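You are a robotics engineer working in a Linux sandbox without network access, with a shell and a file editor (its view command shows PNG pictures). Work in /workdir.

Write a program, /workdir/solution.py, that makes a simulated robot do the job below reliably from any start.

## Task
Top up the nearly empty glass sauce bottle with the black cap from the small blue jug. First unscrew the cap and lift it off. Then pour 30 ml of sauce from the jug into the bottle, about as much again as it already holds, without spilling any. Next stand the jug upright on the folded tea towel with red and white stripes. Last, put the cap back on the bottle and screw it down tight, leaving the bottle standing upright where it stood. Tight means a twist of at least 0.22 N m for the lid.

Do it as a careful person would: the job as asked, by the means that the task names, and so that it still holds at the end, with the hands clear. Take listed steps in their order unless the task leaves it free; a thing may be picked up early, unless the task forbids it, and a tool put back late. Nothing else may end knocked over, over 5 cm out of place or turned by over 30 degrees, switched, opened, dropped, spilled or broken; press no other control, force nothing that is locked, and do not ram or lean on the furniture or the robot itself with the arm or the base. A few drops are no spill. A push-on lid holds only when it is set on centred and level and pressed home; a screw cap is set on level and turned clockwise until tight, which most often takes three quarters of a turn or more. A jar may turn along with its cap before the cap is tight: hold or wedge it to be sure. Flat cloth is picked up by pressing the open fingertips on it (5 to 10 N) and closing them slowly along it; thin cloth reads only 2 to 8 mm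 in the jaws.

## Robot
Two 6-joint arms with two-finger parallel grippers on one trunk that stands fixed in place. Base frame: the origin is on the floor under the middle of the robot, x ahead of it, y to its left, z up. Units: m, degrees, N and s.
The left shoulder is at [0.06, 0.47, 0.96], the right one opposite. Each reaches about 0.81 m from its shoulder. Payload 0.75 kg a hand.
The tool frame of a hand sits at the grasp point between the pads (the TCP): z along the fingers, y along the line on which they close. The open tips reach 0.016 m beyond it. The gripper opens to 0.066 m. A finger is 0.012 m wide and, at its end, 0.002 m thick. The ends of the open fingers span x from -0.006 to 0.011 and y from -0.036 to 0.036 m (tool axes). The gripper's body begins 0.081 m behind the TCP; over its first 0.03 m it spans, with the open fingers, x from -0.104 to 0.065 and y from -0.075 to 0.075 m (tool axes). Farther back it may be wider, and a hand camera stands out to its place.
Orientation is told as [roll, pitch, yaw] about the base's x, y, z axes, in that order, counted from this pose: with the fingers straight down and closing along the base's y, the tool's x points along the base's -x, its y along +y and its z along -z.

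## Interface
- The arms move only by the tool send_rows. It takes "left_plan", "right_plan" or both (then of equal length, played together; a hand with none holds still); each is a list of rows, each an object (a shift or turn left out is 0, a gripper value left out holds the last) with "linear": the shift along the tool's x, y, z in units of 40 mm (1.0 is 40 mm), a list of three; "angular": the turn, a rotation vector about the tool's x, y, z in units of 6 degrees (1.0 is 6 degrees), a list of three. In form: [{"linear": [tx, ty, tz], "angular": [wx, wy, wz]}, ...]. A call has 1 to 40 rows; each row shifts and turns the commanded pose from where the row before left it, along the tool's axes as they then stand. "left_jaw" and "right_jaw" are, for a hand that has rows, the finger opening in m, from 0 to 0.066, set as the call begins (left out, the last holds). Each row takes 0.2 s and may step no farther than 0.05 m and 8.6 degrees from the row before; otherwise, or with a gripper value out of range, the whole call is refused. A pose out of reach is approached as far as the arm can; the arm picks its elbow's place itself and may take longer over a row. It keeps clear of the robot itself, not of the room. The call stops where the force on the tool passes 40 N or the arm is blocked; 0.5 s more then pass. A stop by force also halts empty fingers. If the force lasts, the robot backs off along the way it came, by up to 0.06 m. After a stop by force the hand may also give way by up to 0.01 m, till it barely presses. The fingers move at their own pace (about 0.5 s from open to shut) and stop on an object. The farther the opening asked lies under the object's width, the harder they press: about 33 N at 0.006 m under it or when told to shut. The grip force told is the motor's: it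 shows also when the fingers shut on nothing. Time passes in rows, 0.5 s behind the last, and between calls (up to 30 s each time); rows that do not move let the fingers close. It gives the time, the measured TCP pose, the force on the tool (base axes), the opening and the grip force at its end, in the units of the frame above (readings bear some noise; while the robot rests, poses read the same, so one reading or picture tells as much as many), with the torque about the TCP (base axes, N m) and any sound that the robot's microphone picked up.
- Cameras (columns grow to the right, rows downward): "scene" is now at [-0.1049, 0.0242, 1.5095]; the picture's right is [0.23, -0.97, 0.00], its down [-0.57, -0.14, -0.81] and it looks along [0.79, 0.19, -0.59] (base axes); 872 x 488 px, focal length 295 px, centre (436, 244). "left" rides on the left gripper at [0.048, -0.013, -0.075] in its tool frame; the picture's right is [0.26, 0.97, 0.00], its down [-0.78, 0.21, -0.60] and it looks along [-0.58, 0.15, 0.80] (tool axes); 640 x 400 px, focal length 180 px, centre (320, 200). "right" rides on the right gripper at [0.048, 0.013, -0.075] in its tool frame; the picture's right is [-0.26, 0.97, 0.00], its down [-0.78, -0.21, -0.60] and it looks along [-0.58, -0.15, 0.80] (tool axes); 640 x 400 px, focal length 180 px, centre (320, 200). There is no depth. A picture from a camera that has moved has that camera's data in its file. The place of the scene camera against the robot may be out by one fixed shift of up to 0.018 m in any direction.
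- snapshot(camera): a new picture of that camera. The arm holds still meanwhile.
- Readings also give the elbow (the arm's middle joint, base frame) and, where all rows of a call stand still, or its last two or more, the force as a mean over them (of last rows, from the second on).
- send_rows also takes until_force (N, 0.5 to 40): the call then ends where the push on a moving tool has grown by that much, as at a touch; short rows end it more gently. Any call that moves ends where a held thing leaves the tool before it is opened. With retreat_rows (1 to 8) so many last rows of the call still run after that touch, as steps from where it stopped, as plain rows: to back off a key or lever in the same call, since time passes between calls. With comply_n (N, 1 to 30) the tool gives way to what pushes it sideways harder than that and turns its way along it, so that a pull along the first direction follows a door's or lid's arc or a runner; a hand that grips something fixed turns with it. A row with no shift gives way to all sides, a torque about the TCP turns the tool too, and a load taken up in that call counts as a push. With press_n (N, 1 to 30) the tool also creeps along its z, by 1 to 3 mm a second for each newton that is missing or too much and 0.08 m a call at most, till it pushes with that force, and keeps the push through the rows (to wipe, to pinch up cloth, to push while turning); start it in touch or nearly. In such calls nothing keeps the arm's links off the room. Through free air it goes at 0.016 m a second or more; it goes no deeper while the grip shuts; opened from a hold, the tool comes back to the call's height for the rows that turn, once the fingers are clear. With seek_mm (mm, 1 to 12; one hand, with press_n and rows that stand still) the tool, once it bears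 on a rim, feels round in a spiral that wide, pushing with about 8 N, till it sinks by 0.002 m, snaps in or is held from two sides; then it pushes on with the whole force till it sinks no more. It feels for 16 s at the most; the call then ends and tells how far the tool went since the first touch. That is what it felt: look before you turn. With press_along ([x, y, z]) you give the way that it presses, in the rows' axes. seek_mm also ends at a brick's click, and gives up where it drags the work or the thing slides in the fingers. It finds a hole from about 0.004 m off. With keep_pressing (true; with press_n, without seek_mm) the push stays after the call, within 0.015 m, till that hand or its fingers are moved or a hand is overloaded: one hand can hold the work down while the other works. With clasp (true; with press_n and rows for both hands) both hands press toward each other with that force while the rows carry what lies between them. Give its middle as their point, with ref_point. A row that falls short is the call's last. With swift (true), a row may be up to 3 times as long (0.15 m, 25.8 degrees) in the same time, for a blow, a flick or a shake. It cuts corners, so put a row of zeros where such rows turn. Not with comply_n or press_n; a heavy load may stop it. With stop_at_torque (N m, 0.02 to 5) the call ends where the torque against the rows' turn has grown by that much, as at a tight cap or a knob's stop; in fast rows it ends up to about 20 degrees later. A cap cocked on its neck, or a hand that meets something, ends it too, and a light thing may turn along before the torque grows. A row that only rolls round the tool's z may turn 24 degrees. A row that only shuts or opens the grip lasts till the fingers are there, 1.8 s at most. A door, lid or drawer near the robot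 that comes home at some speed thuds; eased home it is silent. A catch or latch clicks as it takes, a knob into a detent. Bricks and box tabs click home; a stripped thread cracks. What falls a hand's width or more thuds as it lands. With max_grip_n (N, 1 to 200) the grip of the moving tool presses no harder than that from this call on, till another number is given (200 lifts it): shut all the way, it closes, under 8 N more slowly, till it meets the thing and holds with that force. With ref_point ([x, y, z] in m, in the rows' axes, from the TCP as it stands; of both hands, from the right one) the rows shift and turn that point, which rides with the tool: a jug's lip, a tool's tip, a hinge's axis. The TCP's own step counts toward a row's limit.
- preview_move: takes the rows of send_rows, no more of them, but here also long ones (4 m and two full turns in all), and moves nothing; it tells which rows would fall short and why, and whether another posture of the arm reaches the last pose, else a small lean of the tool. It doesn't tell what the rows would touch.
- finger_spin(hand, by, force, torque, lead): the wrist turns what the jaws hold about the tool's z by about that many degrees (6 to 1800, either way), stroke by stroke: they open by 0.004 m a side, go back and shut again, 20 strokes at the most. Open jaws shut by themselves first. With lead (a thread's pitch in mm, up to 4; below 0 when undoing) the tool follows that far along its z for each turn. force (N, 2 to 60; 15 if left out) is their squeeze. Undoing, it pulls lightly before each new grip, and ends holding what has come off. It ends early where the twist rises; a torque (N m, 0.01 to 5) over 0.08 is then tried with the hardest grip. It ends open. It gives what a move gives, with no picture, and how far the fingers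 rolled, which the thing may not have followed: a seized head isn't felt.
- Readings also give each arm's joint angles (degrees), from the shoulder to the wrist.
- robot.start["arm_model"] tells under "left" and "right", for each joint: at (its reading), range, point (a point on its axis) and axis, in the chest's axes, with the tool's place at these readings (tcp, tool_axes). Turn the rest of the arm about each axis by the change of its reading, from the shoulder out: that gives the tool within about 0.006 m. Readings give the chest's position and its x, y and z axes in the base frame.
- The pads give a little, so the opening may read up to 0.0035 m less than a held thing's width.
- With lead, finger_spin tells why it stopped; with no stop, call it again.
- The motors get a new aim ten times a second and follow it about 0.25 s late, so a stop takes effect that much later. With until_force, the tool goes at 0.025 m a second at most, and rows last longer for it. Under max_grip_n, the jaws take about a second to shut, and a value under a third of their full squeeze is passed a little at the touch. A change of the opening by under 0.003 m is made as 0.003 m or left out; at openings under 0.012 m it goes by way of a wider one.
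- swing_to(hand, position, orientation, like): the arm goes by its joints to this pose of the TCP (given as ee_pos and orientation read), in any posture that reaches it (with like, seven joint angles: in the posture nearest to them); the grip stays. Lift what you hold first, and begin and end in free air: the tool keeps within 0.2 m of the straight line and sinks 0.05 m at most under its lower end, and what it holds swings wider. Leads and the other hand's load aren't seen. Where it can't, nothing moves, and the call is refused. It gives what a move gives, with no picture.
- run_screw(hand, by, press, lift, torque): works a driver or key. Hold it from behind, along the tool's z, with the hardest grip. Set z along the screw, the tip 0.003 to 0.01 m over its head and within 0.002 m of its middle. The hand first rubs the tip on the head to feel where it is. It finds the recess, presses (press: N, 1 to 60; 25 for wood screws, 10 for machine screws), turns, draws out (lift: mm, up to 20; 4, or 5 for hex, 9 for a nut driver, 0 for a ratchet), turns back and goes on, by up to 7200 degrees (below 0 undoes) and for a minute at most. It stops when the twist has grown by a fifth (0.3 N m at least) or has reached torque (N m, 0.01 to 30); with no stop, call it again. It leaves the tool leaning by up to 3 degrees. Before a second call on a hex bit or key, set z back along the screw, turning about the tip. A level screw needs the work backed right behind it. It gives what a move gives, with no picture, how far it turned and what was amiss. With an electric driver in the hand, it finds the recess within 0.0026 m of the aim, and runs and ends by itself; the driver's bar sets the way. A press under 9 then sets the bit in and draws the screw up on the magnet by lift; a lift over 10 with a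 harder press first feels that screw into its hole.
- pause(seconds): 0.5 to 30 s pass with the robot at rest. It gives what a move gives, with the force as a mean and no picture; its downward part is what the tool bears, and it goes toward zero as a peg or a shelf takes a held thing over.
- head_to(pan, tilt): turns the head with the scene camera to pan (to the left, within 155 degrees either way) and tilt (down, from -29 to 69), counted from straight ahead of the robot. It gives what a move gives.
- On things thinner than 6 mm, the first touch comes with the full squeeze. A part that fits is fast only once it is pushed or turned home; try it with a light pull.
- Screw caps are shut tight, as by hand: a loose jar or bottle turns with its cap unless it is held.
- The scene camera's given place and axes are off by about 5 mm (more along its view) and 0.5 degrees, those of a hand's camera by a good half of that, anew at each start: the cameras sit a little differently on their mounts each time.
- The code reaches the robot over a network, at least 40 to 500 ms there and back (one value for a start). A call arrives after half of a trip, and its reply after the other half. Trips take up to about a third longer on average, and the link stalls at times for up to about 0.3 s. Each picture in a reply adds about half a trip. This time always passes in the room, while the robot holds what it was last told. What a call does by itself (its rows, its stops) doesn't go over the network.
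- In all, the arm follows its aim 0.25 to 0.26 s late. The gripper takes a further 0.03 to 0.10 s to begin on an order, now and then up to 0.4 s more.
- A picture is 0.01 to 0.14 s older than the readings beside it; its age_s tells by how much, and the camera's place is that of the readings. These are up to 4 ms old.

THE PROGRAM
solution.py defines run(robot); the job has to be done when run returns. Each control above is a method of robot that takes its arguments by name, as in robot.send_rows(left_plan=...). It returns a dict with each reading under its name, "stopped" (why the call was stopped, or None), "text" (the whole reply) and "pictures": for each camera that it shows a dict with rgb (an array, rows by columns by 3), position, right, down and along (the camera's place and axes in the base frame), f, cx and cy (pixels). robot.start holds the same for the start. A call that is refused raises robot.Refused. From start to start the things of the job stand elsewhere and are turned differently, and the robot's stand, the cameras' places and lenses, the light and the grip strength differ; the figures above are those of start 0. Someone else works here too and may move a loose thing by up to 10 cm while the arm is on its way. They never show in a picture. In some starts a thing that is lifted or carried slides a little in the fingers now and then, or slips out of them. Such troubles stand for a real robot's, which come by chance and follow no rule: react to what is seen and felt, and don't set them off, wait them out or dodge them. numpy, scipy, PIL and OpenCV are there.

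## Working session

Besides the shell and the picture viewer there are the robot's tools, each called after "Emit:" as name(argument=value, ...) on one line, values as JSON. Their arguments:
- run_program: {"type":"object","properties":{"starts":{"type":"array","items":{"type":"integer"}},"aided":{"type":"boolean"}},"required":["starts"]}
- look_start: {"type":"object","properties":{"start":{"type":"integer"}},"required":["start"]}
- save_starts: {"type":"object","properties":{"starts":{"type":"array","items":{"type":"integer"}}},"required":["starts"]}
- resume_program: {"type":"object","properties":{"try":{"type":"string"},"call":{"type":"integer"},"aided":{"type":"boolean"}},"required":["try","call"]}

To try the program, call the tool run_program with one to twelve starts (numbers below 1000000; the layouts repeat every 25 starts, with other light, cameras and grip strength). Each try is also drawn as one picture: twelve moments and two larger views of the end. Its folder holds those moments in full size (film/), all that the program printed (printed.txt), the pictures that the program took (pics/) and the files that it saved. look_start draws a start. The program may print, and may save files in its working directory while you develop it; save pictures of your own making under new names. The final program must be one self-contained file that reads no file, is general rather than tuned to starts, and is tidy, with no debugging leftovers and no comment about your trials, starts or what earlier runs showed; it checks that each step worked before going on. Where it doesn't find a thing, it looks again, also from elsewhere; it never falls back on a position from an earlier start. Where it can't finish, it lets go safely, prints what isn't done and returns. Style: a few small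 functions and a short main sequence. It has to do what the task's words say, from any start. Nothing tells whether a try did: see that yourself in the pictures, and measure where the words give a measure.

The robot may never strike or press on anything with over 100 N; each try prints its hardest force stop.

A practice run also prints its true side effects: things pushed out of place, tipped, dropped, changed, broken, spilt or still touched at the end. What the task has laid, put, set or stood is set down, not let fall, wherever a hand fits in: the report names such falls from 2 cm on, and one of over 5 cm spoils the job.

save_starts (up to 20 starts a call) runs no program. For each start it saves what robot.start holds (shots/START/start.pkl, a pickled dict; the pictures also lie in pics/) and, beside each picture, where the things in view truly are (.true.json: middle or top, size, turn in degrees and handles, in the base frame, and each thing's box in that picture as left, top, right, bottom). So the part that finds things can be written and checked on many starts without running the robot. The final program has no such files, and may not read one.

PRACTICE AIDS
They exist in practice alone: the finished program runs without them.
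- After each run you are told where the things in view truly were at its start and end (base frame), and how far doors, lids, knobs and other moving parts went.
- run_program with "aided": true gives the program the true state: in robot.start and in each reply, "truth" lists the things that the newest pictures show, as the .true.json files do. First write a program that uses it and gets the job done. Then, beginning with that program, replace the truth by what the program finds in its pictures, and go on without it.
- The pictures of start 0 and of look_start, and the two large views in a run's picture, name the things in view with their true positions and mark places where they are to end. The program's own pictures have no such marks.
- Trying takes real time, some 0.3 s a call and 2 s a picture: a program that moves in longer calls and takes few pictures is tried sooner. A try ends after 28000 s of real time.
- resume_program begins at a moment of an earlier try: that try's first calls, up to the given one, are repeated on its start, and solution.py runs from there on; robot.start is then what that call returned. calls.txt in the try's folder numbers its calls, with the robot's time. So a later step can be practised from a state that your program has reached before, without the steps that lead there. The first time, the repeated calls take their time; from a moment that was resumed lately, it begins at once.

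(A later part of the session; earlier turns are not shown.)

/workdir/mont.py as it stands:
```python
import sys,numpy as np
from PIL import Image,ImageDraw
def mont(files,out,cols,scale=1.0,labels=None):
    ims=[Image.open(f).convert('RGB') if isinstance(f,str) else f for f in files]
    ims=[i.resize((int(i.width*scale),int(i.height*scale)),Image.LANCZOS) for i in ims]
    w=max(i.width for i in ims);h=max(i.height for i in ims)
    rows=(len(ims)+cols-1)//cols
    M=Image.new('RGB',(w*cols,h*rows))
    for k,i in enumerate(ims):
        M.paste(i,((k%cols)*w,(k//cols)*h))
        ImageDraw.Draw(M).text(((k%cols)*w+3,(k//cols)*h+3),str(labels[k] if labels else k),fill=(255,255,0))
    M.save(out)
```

```bash
mkdir -p /workdir/dev; cd /workdir; mv mont.py dev/; cat > dev/lib0.py <<'E'
import numpy as np, cv2, pickle, json
from scipy.spatial.transform import Rotation as Rot
R0=np.diag([-1.,1,-1])
def rot(v): return Rot.from_rotvec(np.radians(v)).as_matrix()
def from_rpy(o): return Rot.from_euler('xyz',o,degrees=True).as_matrix()@R0
def to_rpy(R):
    import warnings
    with warnings.catch_warnings():
        warnings.simplefilter('ignore')
        return Rot.from_matrix(R@R0).as_euler('xyz',degrees=True)
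def rvec(R): return np.degrees(Rot.from_matrix(R).as_rotvec())
def unit(v): v=np.asarray(v,float); return v/np.linalg.norm(v)
def aim(az,pitch,roll=0):
    "fingers toward azimuth az, pitch below horizontal; roll 0: camera below"
    return rot([0,0,az])@rot([0,pitch-90,0])@R0@rot([0,0,roll])
SIGN={'left':-1,'right':1}
SH={'left':np.array([.06,.47,.96]),'right':np.array([.06,-.47,.96])}
L1,L2,L3=0.3059,0.3,0.1997
OFF=11.25
LO=np.array([-175,-104,2,-175,-105,-175.]);HI=np.array([175,70,178,175,126,175.])
def fk(h,q):
    s=SIGN[h]
    if len(q)==7: q=np.delete(q,2)
    A=rot([0,0,s*q[0]])@rot([0,q[1]+OFF,0]); el=SH[h]+A[:,2]*L1
    A=A@rot([0,q[2]-OFF,0]); wr=el+A[:,2]*L2
    A=A@rot([0,0,s*q[3]])@rot([0,q[4],0])@rot([0,0,s*q[5]])
    return A,wr+A[:,2]*L3,el,wr
def ik(h,R,p):
    s=SIGN[h]; w=p-R[:,2]*L3-SH[h]; d=np.linalg.norm(w)
    if d>L1+L2-1e-4: return []
    az=np.degrees(np.arctan2(w[1],w[0]))
    bend=np.degrees(np.arccos((d*d-L1*L1-L2*L2)/(2*L1*L2)))
    up=np.degrees(np.arccos(w[2]/d)-np.arccos((d*d+L1*L1-L2*L2)/(2*L1*d)))
    M=(rot([0,0,az])@rot([0,up+bend,0])).T@R
    out=[]
    for f in (1,-1):
        b=f*np.degrees(np.arccos(np.clip(M[2,2],-1,1)))
        a=np.degrees(np.arctan2(f*M[1,2],f*M[0,2])); c=np.degrees(np.arctan2(f*M[2,1],-f*M[2,0]))
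        q=np.array([s*az,up-OFF,bend+OFF,s*a,b,s*c])
        if np.all(q>LO) and np.all(q<HI): out.append(q)
    return out
def pose(r,h): return from_rpy(r[h+'_orientation']),np.array(r[h+'_ee_pos'])
def rows_between(Ra,pa,Rb,pb,step=0.03,turn=6,n=None):
    w=rvec(Ra.T@Rb)
    if n is None: n=int(max(1,np.ceil(np.linalg.norm(pb-pa)/step),np.ceil(np.linalg.norm(w)/turn)))
    rows=[];R=Ra
    for i in range(n):
        rows.append({'linear':(R.T@(pb-pa)/n/0.04).tolist(),'angular':(w/n/6).tolist()}); R=R@rot(w/n)
    return rows
CAMP={'left':np.array([.048,-.013,-.075]),'right':np.array([.048,.013,-.075])}
def camR(h):
    s=1 if h=='left' else -1
    M=np.array([[.26*s,.97,0],[-.78,.21*s,-.6],[-.58,.15*s,.8]]).T
    u,_,v=np.linalg.svd(M); return u@v
def thing(r,n):
    t=r['truth']; t=t['things'] if isinstance(t,dict) else t
    for x in t:
        if x['name']==n: return x
E
cat > /tmp/t.py <<'E'
import sys; sys.path.insert(0,'dev')
from lib0 import *
for i in (0,1,2):
  d=pickle.load(open(f'shots/{i}/start.pkl','rb'))
  for h in ('left','right'):
    q=d['arm_model'][h]['at']; R,p,el,wr=fk(h,q); R2,p2=pose(d,h)
    print(q,(p-p2).round(4),rvec(R.T@R2).round(2),np.round(ik(h,R2,p2),1)[:1])
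    c=d['pictures'][h]; C=np.array([c['right'],c['down'],c['along']]).T
    print((R2.T@(c['position']-p2)).round(4),(R2.T@C).T.round(3).tolist())
for i in range(25):
    t=json.load(open(f'shots/{i}/pics/000_scene.true.json'))['things']
    print(i,[(x['name'][:6],x['centre'][:2]) for x in t if x['name'] in('date stamp','label card','can crusher ram')],sorted([x['centre'][:2] for x in t if 'seltz' in x['name']],key=lambda a:a[1])[:1],[x['yaw'] for x in t if 'card' in x['name']],[x['name'] for x in t if x['name'] not in ('date stamp','label card','can crusher ram','can crusher lever','empty seltzer can','lid','cream jug','folded tea towel','hot sauce bottle')])
E
python3 /tmp/t.py
```

```text
[-0.04, -19.21, 0.0, 90.78, -0.01, 108.94, -0.16] [0.0001 0.0001 0.0001] [ 0.01 -0.01 -0.02] [[-0.000e+00 -1.920e+01  9.080e+01 -0.000e+00  1.089e+02 -1.000e-01]]
[ 0.0482 -0.0128 -0.0747] [[0.256, 0.967, 0.002], [-0.775, 0.207, -0.597], [-0.577, 0.151, 0.802]]
[-0.04, -19.29, 0.0, 90.75, -0.08, 108.89, -0.18] [ 0.     -0.0001  0.0003] [ 0.03 -0.05  0.01] [[ 0.000e+00 -1.930e+01  9.090e+01 -1.000e-01  1.088e+02 -1.000e-01]]
[ 0.048   0.0129 -0.0747] [[-0.257, 0.967, 0.001], [-0.776, -0.205, -0.597], [-0.577, -0.154, 0.802]]
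[0.11, -19.27, 0.0, 90.86, -0.12, 108.93, 0.1] [0.0001 0.     0.0001] [ 0.02 -0.02 -0.07] [[ 1.000e-01 -1.930e+01  9.090e+01 -1.000e-01  1.089e+02  2.000e-01]]
[ 0.0484 -0.0125 -0.0746] [[0.256, 0.967, 0.0], [-0.777, 0.205, -0.595], [-0.576, 0.152, 0.803]]
[0.01, -19.3, 0.0, 90.76, 0.1, 108.92, 0.16] [-0.0001 -0.     -0.    ] [-0.01 -0.08  0.08] [[ 0.000e+00 -1.930e+01  9.080e+01  1.000e-01  1.088e+02  2.000e-01]]
[ 0.048   0.0125 -0.0745] [[-0.256, 0.967, 0.001], [-0.777, -0.205, -0.595], [-0.575, -0.153, 0.804]]
[-0.1, -19.32, 0.0, 90.88, 0.06, 108.88, -0.17] [ 0.     -0.0001  0.0001] [ 0.04 -0.04 -0.09] [[-2.000e-01 -1.940e+01  9.090e+01  1.000e-01  1.088e+02 -1.000e-01]]
[ 0.0483 -0.0127 -0.0747] [[0.254, 0.967, 0.0], [-0.776, 0.204, -0.597], [-0.578, 0.152, 0.802]]
[-0.01, -19.22, 0.0, 90.73, 0.11, 108.91, 0.18] [0.     0.     0.0001] [ 0.   -0.02  0.05] [[-0.000e+00 -1.920e+01  9.080e+01  1.000e-01  1.089e+02  2.000e-01]]
[ 0.0478  0.0128 -0.0745] [[-0.257, 0.966, 0.0], [-0.775, -0.206, -0.598], [-0.577, -0.154, 0.802]]
0 [('date s', [0.378, 0.247]), ('can cr', [0.628, 0.45]), ('label ', [0.538, 0.277])] [[0.368, 0.4]] [0.0] []
1 [('date s', [0.378, 0.308]), ('can cr', [0.628, 0.6]), ('label ', [0.538, 0.338])] [[0.368, 0.55]] [0.0] []
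2 [('can cr', [0.628, 0.4]), ('date s', [0.378, 0.173]), ('label ', [0.538, 0.203])] [[0.368, 0.35]] [0.0] ['dirty plate']
3 [('date s', [0.344, 0.34]), ('label ', [0.504, 0.37]), ('can cr', [0.628, 0.6])] [[0.368, 0.55]] [0.0] []
4 [('date s', [0.378, 0.227]), ('can cr', [0.628, 0.4]), ('label ', [0.538, 0.257])] [[0.368, 0.35]] [0.0] ['dirty plate']
5 [('date s', [0.411, 0.34]), ('can cr', [0.628, 0.6]), ('label ', [0.571, 0.37])] [[0.368, 0.55]] [0.0] []
6 [('date s', [0.378, 0.232]), ('can cr', [0.628, 0.6]), ('label ', [0.538, 0.262])] [[0.368, 0.55]] [0.0] []
7 [('date s', [0.378, 0.232]), ('can cr', [0.628, 0.55]), ('label ', [0.538, 0.262])] [[0.368, 0.5]] [0.0] []
8 [('can cr', [0.628, 0.5]), ('date s', [0.378, 0.183]), ('label ', [0.538, 0.213])] [[0.368, 0.45]] [0.0] []
9 [('date s', [0.459, 0.24]), ('can cr', [0.678, 0.5]), ('label ', [0.619, 0.27])] [[0.418, 0.45]] [0.0] []
10 [('can cr', [0.628, 0.3]), ('date s', [0.378, 0.151]), ('label ', [0.538, 0.181])] [[0.368, 0.25]] [0.0] ['dirty plate', 'empty carton']
11 [('date s', [0.378, 0.347]), ('can cr', [0.628, 0.5]), ('label ', [0.538, 0.377])] [[0.368, 0.45]] [0.0] []
12 [('date s', [0.378, 0.234]), ('can cr', [0.628, 0.4]), ('label ', [0.538, 0.264])] [[0.368, 0.35]] [0.0] ['dirty plate']
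13 [('date s', [0.428, 0.377]), ('label ', [0.588, 0.407]), ('can cr', [0.678, 0.55])] [[0.418, 0.5]] [0.0] []
14 [('can cr', [0.628, 0.4]), ('date s', [0.378, 0.213]), ('label ', [0.538, 0.243])] [[0.368, 0.35]] [0.0] ['dirty plate']
15 [('date s', [0.378, 0.238]), ('can cr', [0.628, 0.55]), ('label ', [0.538, 0.268])] [[0.368, 0.5]] [0.0] []
16 [('date s', [0.378, 0.3]), ('can cr', [0.628, 0.6]), ('label ', [0.538, 0.33])] [[0.368, 0.55]] [0.0] []
17 [('can cr', [0.628, 0.5]), ('date s', [0.378, 0.148]), ('label ', [0.538, 0.178])] [[0.368, 0.45]] [0.0] []
18 [('can cr', [0.628, 0.4]), ('date s', [0.415, 0.14])] [[0.368, 0.35]] [] ['dirty plate']
19 [('date s', [0.291, 0.24]), ('can cr', [0.628, 0.5]), ('label ', [0.451, 0.27])] [[0.368, 0.45]] [0.0] []
20 [('date s', [0.428, 0.305]), ('can cr', [0.678, 0.5]), ('label ', [0.588, 0.335])] [[0.418, 0.45]] [0.0] []
21 [('date s', [0.428, 0.411]), ('label ', [0.588, 0.441]), ('can cr', [0.678, 0.55])] [[0.418, 0.5]] [0.0] []
22 [('date s', [0.279, 0.24]), ('can cr', [0.628, 0.5]), ('label ', [0.439, 0.27])] [[0.368, 0.45]] [0.0] []
23 [('can cr', [0.628, 0.45]), ('date s', [0.289, 0.19]), ('label ', [0.449, 0.22])] [[0.368, 0.4]] [0.0] []
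24 [('can cr', [0.628, 0.4]), ('date s', [0.378, 0.195]), ('label ', [0.538, 0.225])] [[0.368, 0.35]] [0.0] ['dirty plate']
```

```bash
cd /workdir; cat >> dev/lib0.py <<'E'
class Arm:
    def __init__(s,robot,h):
        s.r=robot;s.h=h;s.last=robot.start;s.R,s.p=pose(robot.start,h)
    def swing(s,R,p,flip=None):
        qs=ik(s.h,R,np.array(p))
        if not qs: print('no ik',p); return None
        cur=np.delete(s.last[s.h+'_joint angles'],2)
        q=min(qs,key=lambda q:np.abs(q-cur).sum()) if flip is None else [q for q in qs if (q[4]<0)==flip][0]
        s.last=s.r.swing_to(hand=s.h,position=list(map(float,p)),orientation=to_rpy(R).tolist(),like=np.insert(q,2,0).tolist())
        s.R,s.p=R,np.array(p,float); s.rep('swing'); return s.last
    def go(s,R=None,p=None,jaw=None,step=.03,turn=6,still=0,n=None,**kw):
        R=s.R if R is None else R; p=s.p if p is None else np.array(p,float)
        rows=rows_between(s.R,s.p,R,p,step,turn,n)+[{}]*still
        a={s.h+'_plan':rows}
        if jaw is not None: a[s.h+'_jaw']=jaw
        s.last=s.r.send_rows(**a,**kw); s.R,s.p=R,p
        s.rep('go')
        if s.last['stopped']: s.R,s.p=pose(s.last,s.h)
        return s.last
    def rep(s,t):
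        r=s.last;R,p=pose(r,s.h)
        print(t,s.h,'t',r['clock'],'p',p,'err',((p-s.p)*1000).round(1),rvec(R@s.R.T).round(1),'F',r[s.h+'_ft_force'],'M',r[s.h+'_moment'],'w',r[s.h+'_grip_width'],r[s.h+'_grasp_force'],'q',r[s.h+'_joint angles'],r['stopped'],list(r.get('pictures',{})))
E
cat > dev/e1.py <<'E'
def run(robot):
    print(type(robot.start['truth']))
    L=Arm(robot,'left');Rr=Arm(robot,'right')
    J=np.array(thing(robot.start,'cream jug')['centre']);B=np.array(thing(robot.start,'hot sauce bottle')['centre'])
    def d(az): return np.array([np.cos(np.radians(az)),np.sin(np.radians(az)),0])
    L.swing(aim(-45,90),J+[0.03,-0.03,.13])
    r=robot.snapshot(camera='left'); print(r['text'])
    L.go(aim(-45,110),J+[0.0,0.0,.11]); print(L.last['text'])
    r=robot.snapshot(camera='left')
    L.go(aim(-45,60),J+[0.0,0.0,.16])
    L.go(aim(-45,40),B-d(-45)*.07+[0,0,.06])
    r=robot.snapshot(camera='left')
    L.go(aim(-45,40),B-d(-45)*.06+[0,0,-.02])
    r=robot.snapshot(camera='left')
    L.go(aim(-45,40),B-d(-45)*.06+[0,0,.15])
    L.go(aim(-20,60),[.4,.4,1.2])
    Rr.swing(aim(60,30),J-d(60)*.15+[0,0,.15])
    Rr.go(aim(45,30),J-d(45)*.09+[0,0,.04])
    r=robot.snapshot(camera='right')
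    Rr.go(aim(25,30),J-d(25)*.08+[0,0,.02])
    r=robot.snapshot(camera='right')
    r=robot.snapshot(camera='scene')
E
cat dev/lib0.py dev/e1.py > solution.py
```

```text
(no output)
```

Emit:
run_program(starts=[3], aided=true)

```text
start 3: the program ran to its end; ended at 28 s after 17 calls; force stops 0; side effects: none; picture: runs/003_start3/film.png
truly, at the start (base frame, m): hot sauce bottle middle [0.571, 0.138, 0.999], turned -119.0 degrees; cream jug middle [0.34, 0.187, 0.965], turned -86.0 degrees; folded tea towel middle [0.401, -0.012, 0.923], turned -97.0 degrees; lid middle [0.571, 0.138, 1.078], turned -119.0 degrees; empty seltzer can middle [0.368, 0.55, 0.976], turned -90.0 degrees; date stamp middle [0.344, 0.34, 0.954], turned -90.0 degrees; empty seltzer can middle [0.368, 0.635, 0.976], turned -90.0 degrees; empty seltzer can middle [0.368, 0.72, 0.976], turned -90.0 degrees; label card middle [0.504, 0.37, 0.916], turned 0.0 degrees; can crusher ram middle [0.628, 0.6, 1.134], slid to -0.0 (shut 0.0, open 0.126); can crusher lever middle [0.675, 0.556, 1.301], turned to -0.0 degrees (shut 0.0, open 115.0)
truly, at the end (base frame, m): hot sauce bottle middle [0.571, 0.138, 0.999], turned -119.0 degrees; cream jug middle [0.34, 0.187, 0.965], turned -86.0 degrees; folded tea towel middle [0.401, -0.012, 0.923], turned -97.0 degrees; lid middle [0.571, 0.138, 1.078], turned -119.0 degrees; date stamp middle [0.344, 0.34, 0.954], turned -90.0 degrees; empty seltzer can middle [0.368, 0.55, 0.976], turned -90.0 degrees; label card middle [0.504, 0.37, 0.916], turned 0.0 degrees; can crusher ram middle [0.628, 0.6, 1.134], slid to -0.0 (shut 0.0, open 0.126); empty seltzer can middle [0.368, 0.635, 0.976], turned -90.0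 degrees; can crusher lever middle [0.675, 0.556, 1.301], turned to -0.0 degrees (shut 0.0, open 115.0); returns cupboard drawer middle [0.489, 0.32, 0.751], slid to 0.0 (shut 0.0, open 0.42); empty seltzer can middle [0.368, 0.72, 0.976], turned -90.0 degrees; empty carton middle [0.7, 0.2, 1.032], turned -90.0 degrees; lid middle [0.81, 0.3, 1.034], turned 180.0 degrees
truly, parts that move: can crusher ram slides from 0 (shut) to 126 (open) mm: -0 at the start, -0 to -0 on the way, -0 at the end; can crusher lever turns from 0 (shut) to 115 (open) degrees: -0 at the start, -0 to -0 on the way, -0 at the end; returns cupboard drawer slides from 0 (shut) to 420 (open) mm: 0 at the start, 0 to 0 on the way, 0 at the end
, 0.0, 103.2, 0.2] None []
taken
go left t 4.5 p [0.3409 0.1866 1.072 ] err [ 0.9 -0.4 -3. ] [-0.1 -0.1  0. ] F [-7.0, 7.7, -4.0] M [-0.25, -0.36, 0.01] w 0.0661 0.0 q [45.2, 22.6, 0.0, 58.6, 0.1, 118.7, 0.2] None []
clock: 4.5
left_ee_pos: [0.3409, 0.1866, 1.072]
left_orientation: [0.0, 19.8, -45.0]
left_ft_force: [-7.0, 7.7, -4.0]
left_moment: [-0.25, -0.36, 0.01]
left_grip_width: 0.0661
left_grasp_force: 0.0
left_joint angles: [45.2, 22.6, 0.0, 58.6, 0.1, 118.7, 0.2]
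left_elbow: [0.18, 0.349, 1.2139]
right_ee_pos: [0.3003, -0.4697, 1.1582]
right_orientation: [0.1, 0.4, 0.2]
right_ft_force: [-0.9, 0.1, -0.6]
right_moment: [-0.01, -0.19, 0.01]
right_grip_width: 0.0661
right_grasp_force: 0.0
right_joint angles: [-0.1, -19.2, 0.0, 90.7, 0.2, 108.9, -0.2]
right_elbow: [0.0171, -0.4698, 1.263]
left joints allow a turn about the tool's z of: [170.0, -170.0]
chest position: [-0.0002, -0.0002, 0.96]
chest axes: [[1.0, 0.0, 0.0], [0.0, 1.0, 0.0], [0.0, 0.0, 1.0]]
head pan, tilt: [-5.1, 40.7]
go left t 7.9 p [0.3434 0.1843 1.1121] err [  3.4  -2.7 -12.9] [1.7 1.6 0.1] F [12.0, -10.0, 7.8] M [0.22, 0.27, -0.05] w 0.0661 0.0 q [45.4, -9.2, 0.0, 94.8, -0.3, 66.9, 0.5] None []
go left t 10.4 p [0.5195 0.1884 1.0506] err [-2.   0.9 -8.4] [ 0.8  0.8 -0.4] F [-7.8, 3.8, 1.2] M [0.19, 0.39, -0.15] w 0.0661 0.0 q [26.2, 8.2, 0.0, 94.6, 27.1, 33.0, -36.1] None []
go left t 12.8 p [0.5291 0.1821 0.9772] err [ 0.5  1.7 -1.8] [ 0.3  0.2 -0.1] F [2.8, 0.0, 6.1] M [0.06, 0.3, -0.26] w 0.0661 0.0 q [26.5, 14.6, 0.0, 100.9, 41.6, 21.4, -52.0] None []
go left t 15.7 p [0.5343 0.1792 1.1204] err [  5.7  -1.2 -28.6] [1.3 2.4 0.1] F [0.2, 0.1, -8.5] M [-0.22, -0.24, 0.08] w 0.0661 0.0 q [26.6, 11.0, 0.0, 76.6, 18.8, 48.2, -24.9] None []
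go left t 18.5 p [0.4058 0.3974 1.1899] err [  5.8  -2.6 -10.1] [ 0.1  1.7 -0.1] F [8.5, -1.8, 3.5] M [-0.14, -0.36, 0.05] w 0.0661 0.1 q [8.5, -15.4, 0.0, 85.8, 6.0, 81.8, -10.9] None []
swing right t 21.4 p [0.2657 0.0538 1.106 ] err [ 0.7 -3.3 -9. ] [-1.2  0.5 -0.3] F [-2.7, -12.6, -2.5] M [-0.33, 0.17, -0.17] w 0.0661 0.1 q [72.4, 7.4, 0.0, 90.3, -25.0, 26.5, 29.1] None []
go right t 23.3 p [0.2767 0.1189 0.995 ] err [  0.3  -4.5 -10. ] [-1.3  0.5  0.1] F [-2.6, -17.6, 0.0] M [0.18, 0.18, 0.23] w 0.0661 0.1 q [78.5, 28.3, 0.0, 80.6, -61.1, 32.9, 75.2] None []
go right t 26.0 p [0.2684 0.1499 0.9744] err [  0.9  -3.3 -10.6] [-1.2  0.1  0.2] F [-0.8, -24.7, -1.4] M [0.17, -0.12, 0.32] w 0.0661 0.1 q [84.6, 45.4, 0.0, 54.5, -60.2, 59.3, 81.9] None []
```

```bash
cd /workdir; ls runs/003_start3 runs/003_start3/*/; cat runs/003_start3/calls.txt | cut -c1-200; cd dev; python3 -c "
from mont import *
import glob
f=sorted(glob.glob('../runs/003_start3/pics/*.png'));f=[x for x in f if '000_' not in x and 'scene' not in x]
mont(f,'/tmp/m.png',2,1.3,[x.split('/')[-1] for x in f])"
```

```text
runs/003_start3:
calls.txt
film
film.png
pics
printed.txt
solution.py

runs/003_start3/film/:
00_0s.png
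01_8s.png
02_8s.png
03_13s.png
04_13s.png
05_19s.png
06_19s.png
07_24s.png
08_24s.png
09_27s.png
10_27s.png
11_28s.png

runs/003_start3/pics/:
000_left.json
000_left.png
000_right.json
000_right.png
000_scene.json
000_scene.png
002_left.json
002_left.png
004_left.json
004_left.png
008_left.json
008_left.png
010_left.json
010_left.png
017_right.json
017_right.png
020_right.json
020_right.png
021_scene.json
021_scene.png
1 1.9 s swing_to
2 2.3 s snapshot
3 4.5 s send_rows
4 4.9 s snapshot
5 7.9 s send_rows
6 10.4 s send_rows
7 10.9 s snapshot
8 12.8 s send_rows
9 13.3 s snapshot
10 15.7 s send_rows
11 18.5 s send_rows
12 21.4 s swing_to
13 23.3 s send_rows
14 23.8 s snapshot
15 26.0 s send_rows
16 26.5 s snapshot
17 27.2 s snapshot
```

View /tmp/m.png

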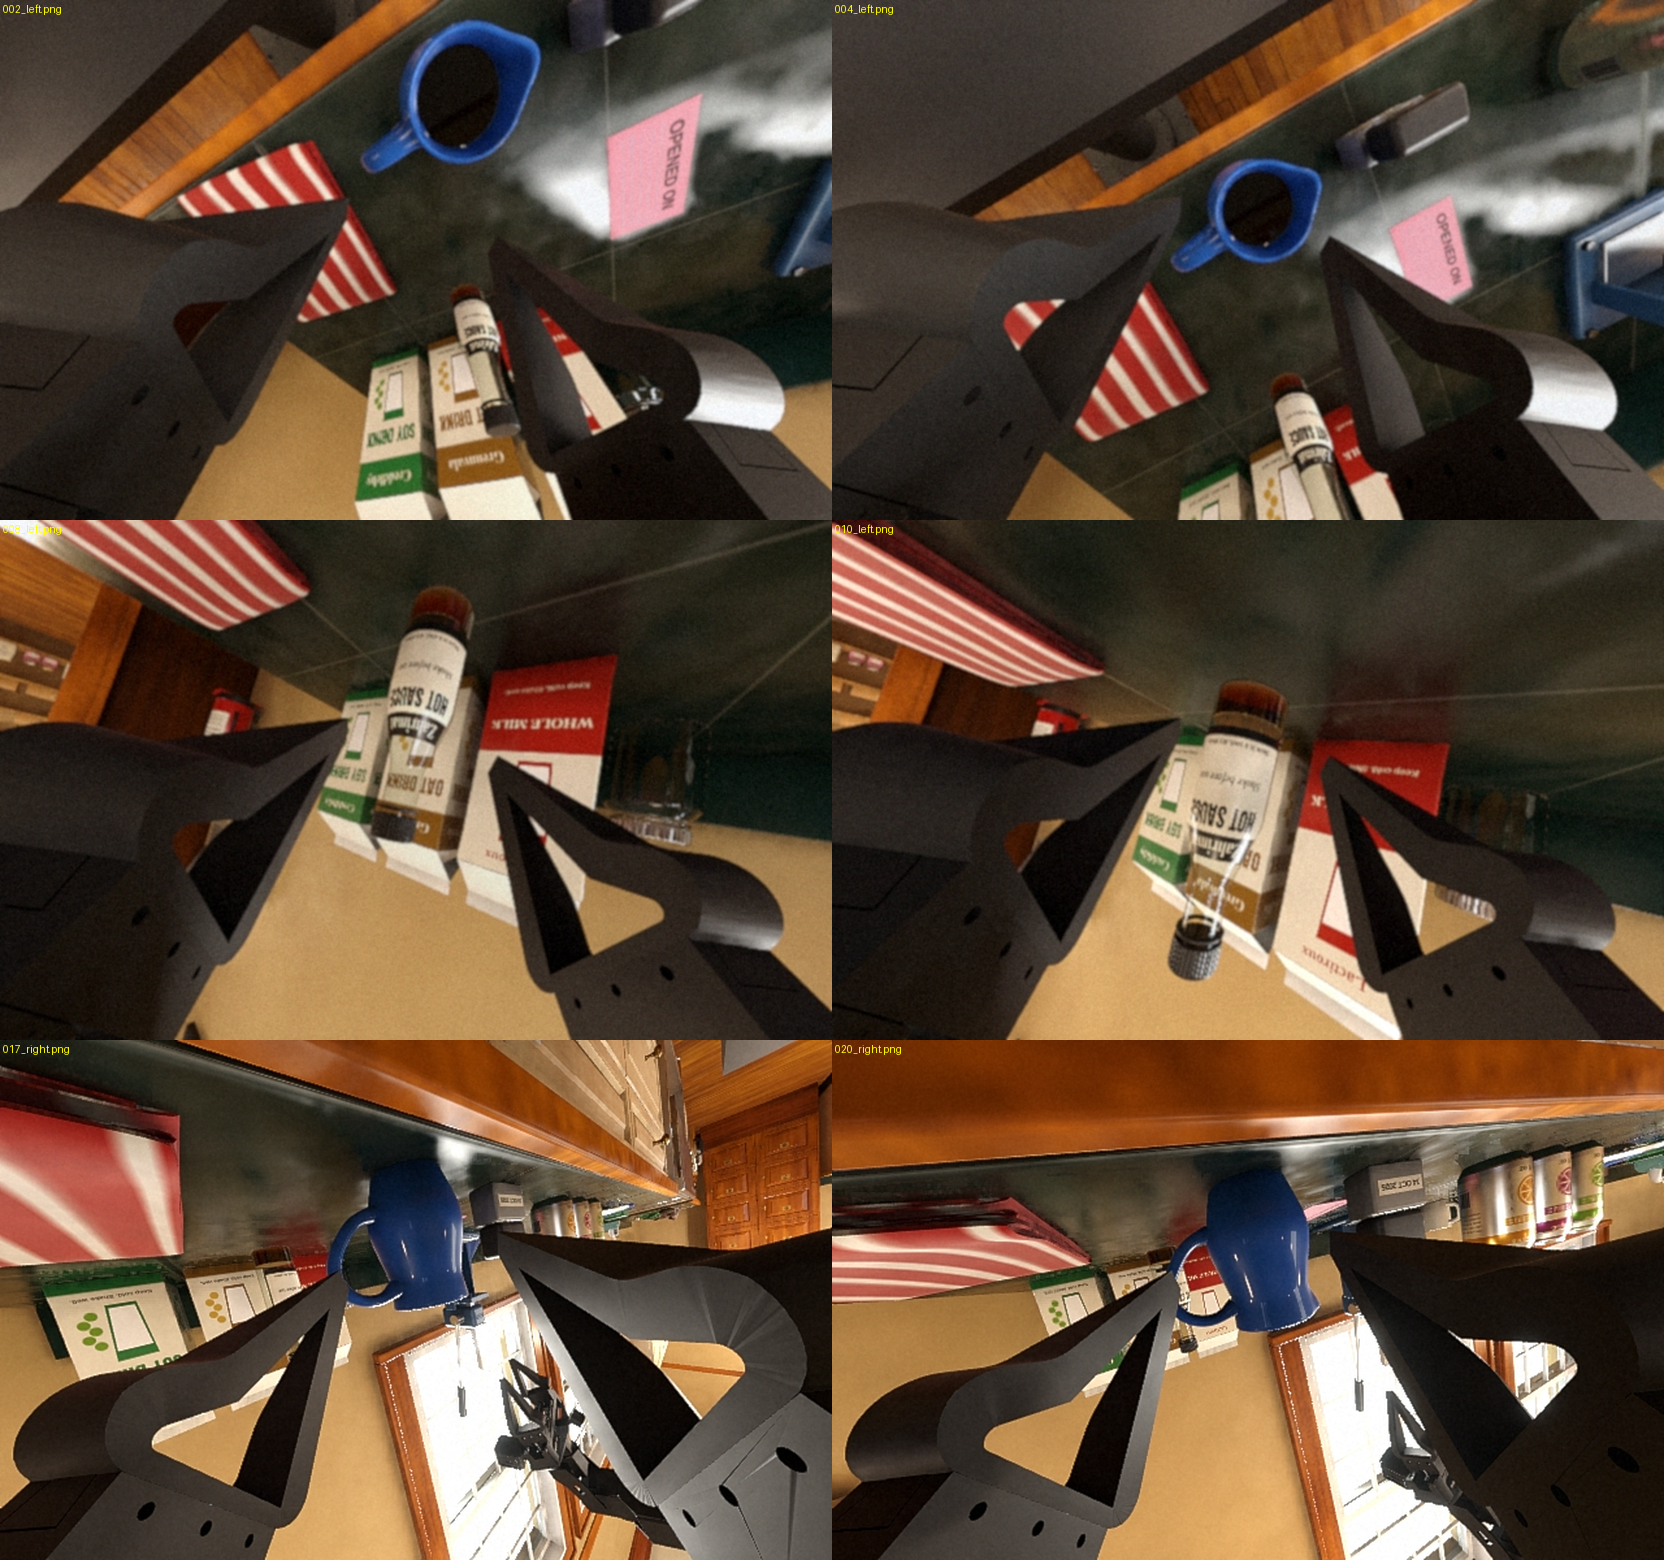

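```bash
cd /workdir/dev; cat > vz.py <<'E'
from lib0 import *
from mont import mont
from PIL import Image
import glob
def load(f):
    d=json.load(open(f[:-4]+'.json')); d={k:(np.array(v) if isinstance(v,list) else v) for k,v in d.items()}
    d['rgb']=np.array(Image.open(f).convert('RGB')); return d
def proj(c,P):
    P=np.asarray(P)-c['position']; z=P@c['along']
    return np.stack([c['cx']+c['f']*(P@c['right'])/z,c['cy']+c['f']*(P@c['down'])/z],-1)
def plane(c,o,u,v,w,h,s=4,gamma=1,grid=True):
    a=(np.arange(w*s)/s-w/2)/1000;b=(h/2-np.arange(h*s)/s)/1000
    P=np.asarray(o)+a[None,:,None]*u+b[:,None,None]*v
    m=(proj(c,P)-.5).astype(np.float32)
    im=cv2.remap(c['rgb'],m[...,0],m[...,1],cv2.INTER_CUBIC)
    im=(255*(im/255.)**gamma).astype(np.uint8)
    if grid:
        for x in range(-(w//20)*10,w//2+1,10):
            for y in range(-(h//20)*10,h//2+1,10):
                cv2.circle(im,(int((x+w/2)*s),int((h/2-y)*s)),2 if x and y else 3,(0,255,0) if x and y else (255,255,0),-1 if x%50==0 or y%50==0 else 1)
    return Image.fromarray(im)
def side(c,o,w,h,**k):
    d=np.asarray(o)-c['position'];d[2]=0;d=unit(d);return plane(c,o,np.cross(d,[0,0,1.]),np.array([0,0,1.]),w,h,**k)
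E
python3 -c "
from vz import *
p='../runs/003_start3/pics/'
J=[.34,.187,.965];B=[.571,.138,.999]
a=side(load(p+'020_right.png'),J,160,160,s=5,gamma=.6)
b=plane(load(p+'002_left.png'),[.34,.187,1.015],np.array([0,-1.,0]),np.array([1.,0,0]),160,160,s=5,gamma=.6)
c=side(load(p+'010_left.png'),B,100,200,s=4,gamma=.6)
d=side(load(p+'008_left.png'),B,100,200,s=4,gamma=.6)
M=Image.new('RGB',(2400,800));M.paste(a,(0,0));M.paste(b,(800,0));M.paste(c,(1600,0));M.paste(d,(2000,0));M.save('/tmp/m.png')"
```

```text
(no output)
```

View /tmp/m.png

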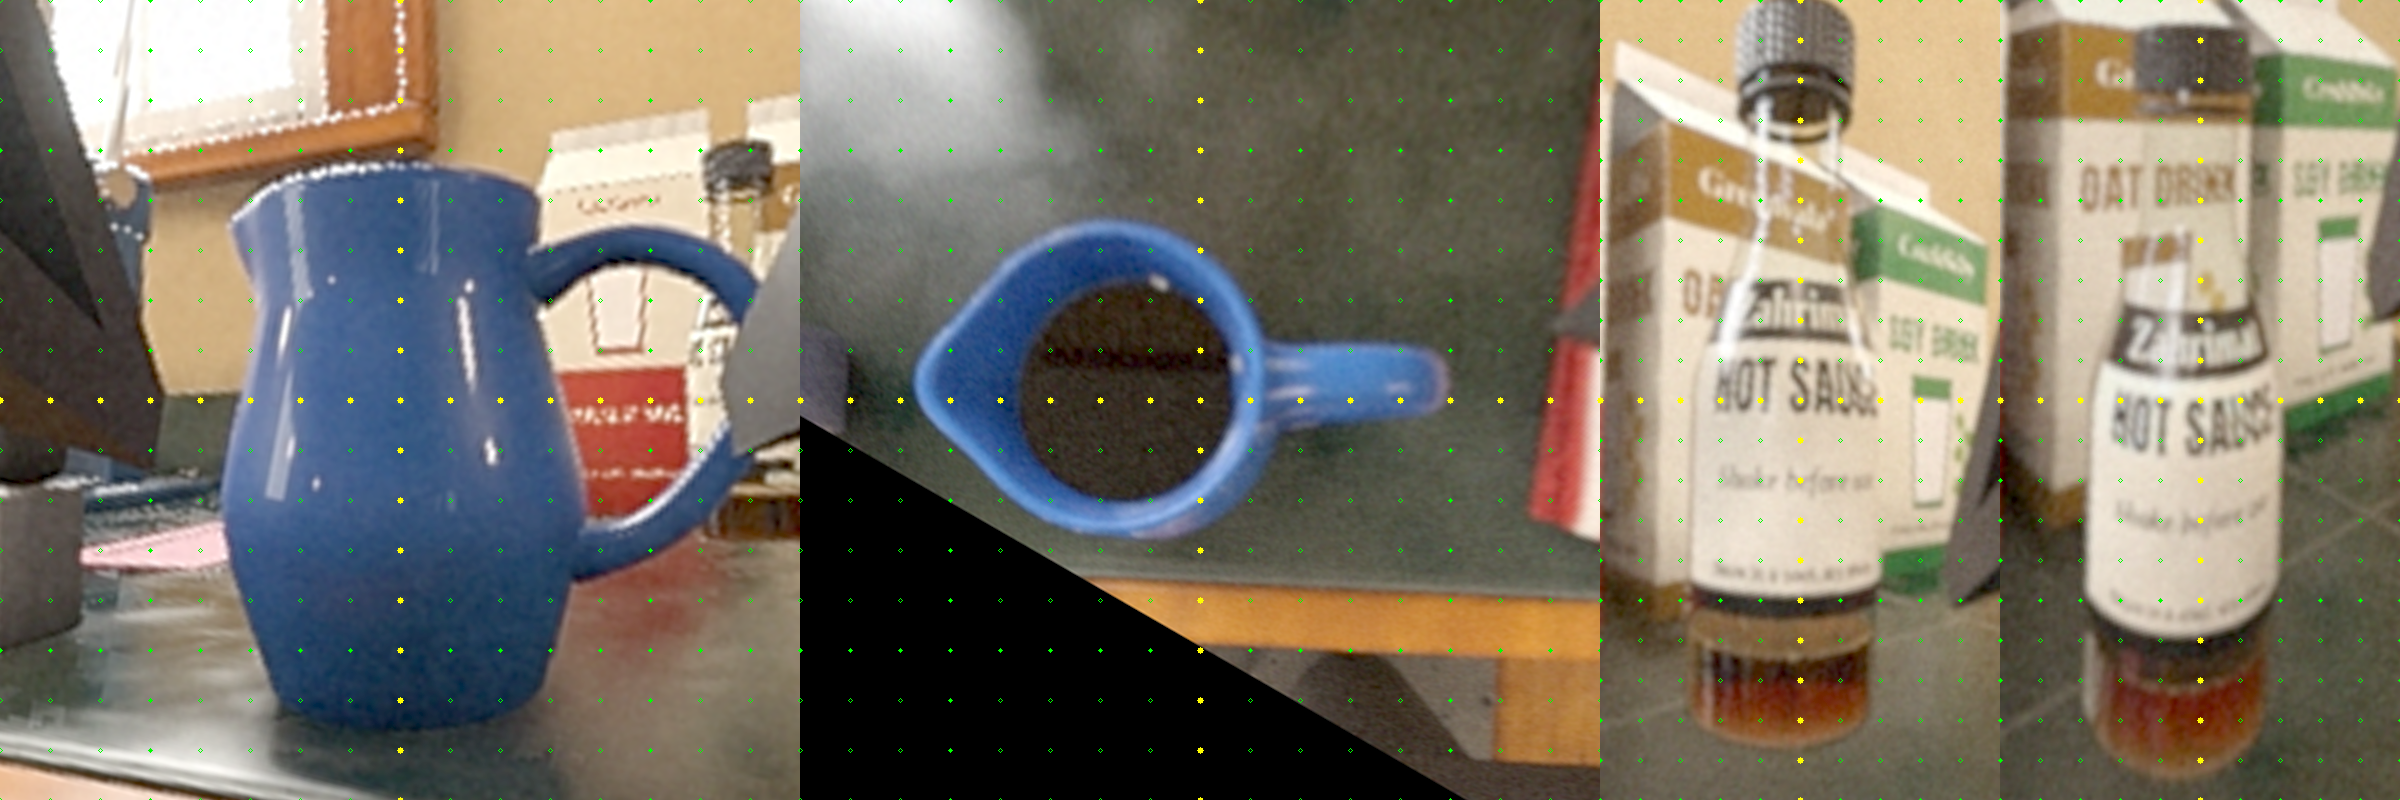

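```bash
cd /workdir; cat > dev/e2.py <<'E'
def run(robot):
    L=Arm(robot,'left');Rr=Arm(robot,'right')
    def qe(A):
        q=np.delete(A.last[A.h+'_joint angles'],2); qs=ik(A.h,A.R,A.p); qc=min(qs,key=lambda a:np.abs(a-q).sum())
        print('    qerr',(q-qc).round(1))
    L.rep=lambda t:(Arm.rep(L,t),qe(L))
    L.swing(aim(-90,90,0),[.3,.17,1.15])
    Rr.swing(aim(90,20,0),[.3,-.03,1.17]); robot.snapshot(camera='right')
    L.go(aim(-90,90,90)); robot.snapshot(camera='right')
    L.go(aim(-90,90,-60)); L.go(aim(-90,90,-90)); robot.snapshot(camera='right')
    L.go(aim(-90,90,-170)); robot.snapshot(camera='right')
    L.go(aim(-90,90,-90),jaw=0.03); robot.snapshot(camera='right')
    Rr.go(p=[.3,-.2,1.17])
    L.go(aim(-45,50,0),[.42,.11,1.16])
    for d in [(0,0,.01)]*4+[(0,0,0)]+[(0,0,-.01)]*4+[(.005,.005,0)]*3+[(-.005,-.005,0)]*3+[(.005,-.005,0)]*3+[(-.005,.005,0)]*3:
        L.go(p=L.p+d)
    L.last=robot.pause(seconds=5);L.rep('pause')
    L.last=robot.pause(seconds=20);L.rep('pause')
    for a in (2,2,2,-2,-2,-2):
        L.go(L.R@rot([0,a,0]))
E
cat dev/lib0.py dev/e2.py > solution.py
```

```text
(no output)
```

Emit:
run_program(starts=[7])

```text
start 7: the program ran to its end; ended at 79 s after 43 calls; force stops 0; side effects: none; picture: runs/004_start7/film.png
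truly, at the start (base frame, m): hot sauce bottle middle [0.509, 0.033, 0.999], turned 35.0 degrees; cream jug middle [0.511, 0.155, 0.965], turned -178.0 degrees; folded tea towel middle [0.465, -0.129, 0.923], turned -87.0 degrees; lid middle [0.509, 0.033, 1.078], turned 35.0 degrees; empty seltzer can middle [0.368, 0.5, 0.976], turned -90.0 degrees; empty seltzer can middle [0.368, 0.585, 0.976], turned -90.0 degrees; empty seltzer can middle [0.368, 0.67, 0.976], turned -90.0 degrees; date stamp middle [0.378, 0.232, 0.954], turned -90.0 degrees; can crusher ram middle [0.628, 0.55, 1.134], slid to -0.0 (shut 0.0, open 0.126); label card middle [0.538, 0.262, 0.916], turned 0.0 degrees; can crusher lever middle [0.675, 0.506, 1.301], turned to -0.0 degrees (shut 0.0, open 115.0)
truly, at the end (base frame, m): hot sauce bottle middle [0.509, 0.033, 0.999], turned 35.0 degrees; cream jug middle [0.511, 0.155, 0.965], turned -178.0 degrees; folded tea towel middle [0.465, -0.129, 0.923], turned -87.0 degrees; lid middle [0.509, 0.033, 1.078], turned 35.0 degrees; date stamp middle [0.378, 0.232, 0.954], turned -90.0 degrees; label card middle [0.538, 0.262, 0.916], turned 0.0 degrees; empty carton middle [0.7, 0.15, 1.032], turned -90.0 degrees; empty carton middle [0.7, 0.035, 1.032], turned -90.0 degrees; empty carton middle [0.7, -0.08, 1.032], turned -90.0 degrees; lid middle [0.81, 0.25, 1.034], turned 180.0 degrees; returns cupboard drawer middle [0.489, 0.27, 0.751], slid to 0.0 (shut 0.0, open 0.42); empty seltzer can middle [0.368, 0.5, 0.976], turned -90.0 degrees; spare jar middle [0.81, 0.25, 0.976], turned -180.0 degrees
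truly, parts that move: can crusher ram slides from 0 (shut) to 126 (open) mm: -0 at the start, -0 to -0 on the way, -0 at the end; can crusher lever turns from 0 (shut) to 115 (open) degrees: -0 at the start, -0 to -0 on the way, -0 at the end; returns cupboard drawer slides from 0 (shut) to 420 (open) mm: 0 at the start, 0 to 0 on the way, 0 at the end
 [-0.1  0.1  0.6 -0.   0.2  0.1]
go left t 45.6 p [0.4342 0.0973 1.1453] err [  4.2  -2.7 -14.7] [1.4 1.5 0.1] F [9.7, -9.1, 8.2] M [0.3, 0.37, -0.07] w 0.0299 0.1 q [44.9, 10.0, 0.0, 68.9, -0.1, 63.1, 0.1] None []
    qerr [-0.1  1.8 -0.5 -0.1  0.7  0.1]
go left t 46.5 p [0.4308 0.1004 1.138 ] err [  5.8  -4.6 -22. ] [2.  2.  0.2] F [15.6, -14.4, 10.1] M [0.27, 0.39, -0.05] w 0.0299 0.0 q [44.9, 9.3, 0.0, 70.9, -0.1, 62.7, 0.1] None []
    qerr [-0.1  2.6 -0.5 -0.1  0.8  0.1]
go left t 47.5 p [0.4253 0.1056 1.1382] err [  5.3  -4.4 -21.8] [2.  2.  0.2] F [15.0, -13.9, 9.4] M [0.27, 0.35, -0.03] w 0.0299 0.1 q [44.9, 7.8, 0.0, 73.0, -0.1, 62.1, 0.1] None []
    qerr [-0.1  2.6 -0.3 -0.1  0.6  0.1]
pause left t 53.1 p [0.4247 0.106  1.1385] err [  4.7  -4.  -21.5] [2.  2.  0.2] F [10.8, -9.9, 5.4] M [0.21, 0.27, -0.01] w 0.0299 0.2 q [45.0, 7.6, 0.0, 73.2, -0.1, 62.0, 0.2] None []
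    qerr [ 0.   2.4 -0.1 -0.1  0.5  0.2]
pause left t 73.8 p [0.4235 0.1064 1.1418] err [  3.5  -3.6 -18.2] [1.6 1.6 0.2] F [5.9, -5.7, 1.6] M [0.07, 0.07, -0.05] w 0.0299 0.1 q [45.0, 7.1, 0.0, 73.4, -0.1, 61.9, 0.2] None []
    qerr [ 0.   1.9  0.1 -0.1  0.4  0.2]
go left t 74.8 p [0.4208 0.1095 1.1492] err [  0.8  -0.5 -10.8] [0.8 0.8 0.2] F [-8.0, 8.9, -9.4] M [-0.31, -0.21, 0.0] w 0.0299 0.0 q [45.0, 7.0, 0.0, 71.7, -0.1, 64.4, 0.2] None []
    qerr [ 0.   0.4  1.  -0.1 -0.3  0.2]
go left t 75.7 p [0.4193 0.1104 1.1536] err [-0.7  0.4 -6.4] [0.4 0.5 0.1] F [-12.6, 11.4, -11.1] M [-0.26, -0.34, 0.02] w 0.0299 0.1 q [45.0, 7.9, 0.0, 69.1, 0.0, 67.6, 0.2] None []
    qerr [ 0.  -0.1  1.1 -0.  -0.4  0.2]
go left t 76.6 p [0.4197 0.1102 1.1533] err [-0.3  0.2 -6.7] [0.4 0.5 0.1] F [-12.8, 12.5, -11.8] M [-0.32, -0.24, 0.0] w 0.0299 0.0 q [45.0, 9.5, 0.0, 66.3, 0.0, 70.9, 0.1] None []
    qerr [ 0.   0.   1.1 -0.  -0.4  0.1]
go left t 77.5 p [0.4225 0.1076 1.146 ] err [  2.5  -2.4 -14. ] [1.4 1.5 0.1] F [8.7, -9.9, 9.0] M [0.32, 0.27, 0.02] w 0.0299 0.0 q [45.0, 9.5, 0.0, 67.8, 0.0, 68.7, 0.1] None []
    qerr [ 0.   1.5 -0.2 -0.   0.7  0.1]
go left t 78.4 p [0.425  0.1056 1.138 ] err [  5.   -4.4 -22. ] [2.  2.1 0.2] F [15.0, -14.5, 10.0] M [0.24, 0.35, -0.04] w 0.0299 0.1 q [45.0, 9.0, 0.0, 70.5, -0.1, 65.4, 0.2] None []
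    qerr [ 0.   2.4 -0.2 -0.1  0.7  0.2]
go left t 79.3 p [0.4244 0.1055 1.1379] err [  4.4  -4.5 -22.1] [1.8 2.  0.2] F [13.4, -14.5, 8.4] M [0.27, 0.27, 0.0] w 0.0299 0.1 q [45.0, 7.5, 0.0, 73.4, 0.0, 61.9, 0.2] None []
    qerr [ 0.   2.3  0.1 -0.   0.4  0.2]
```

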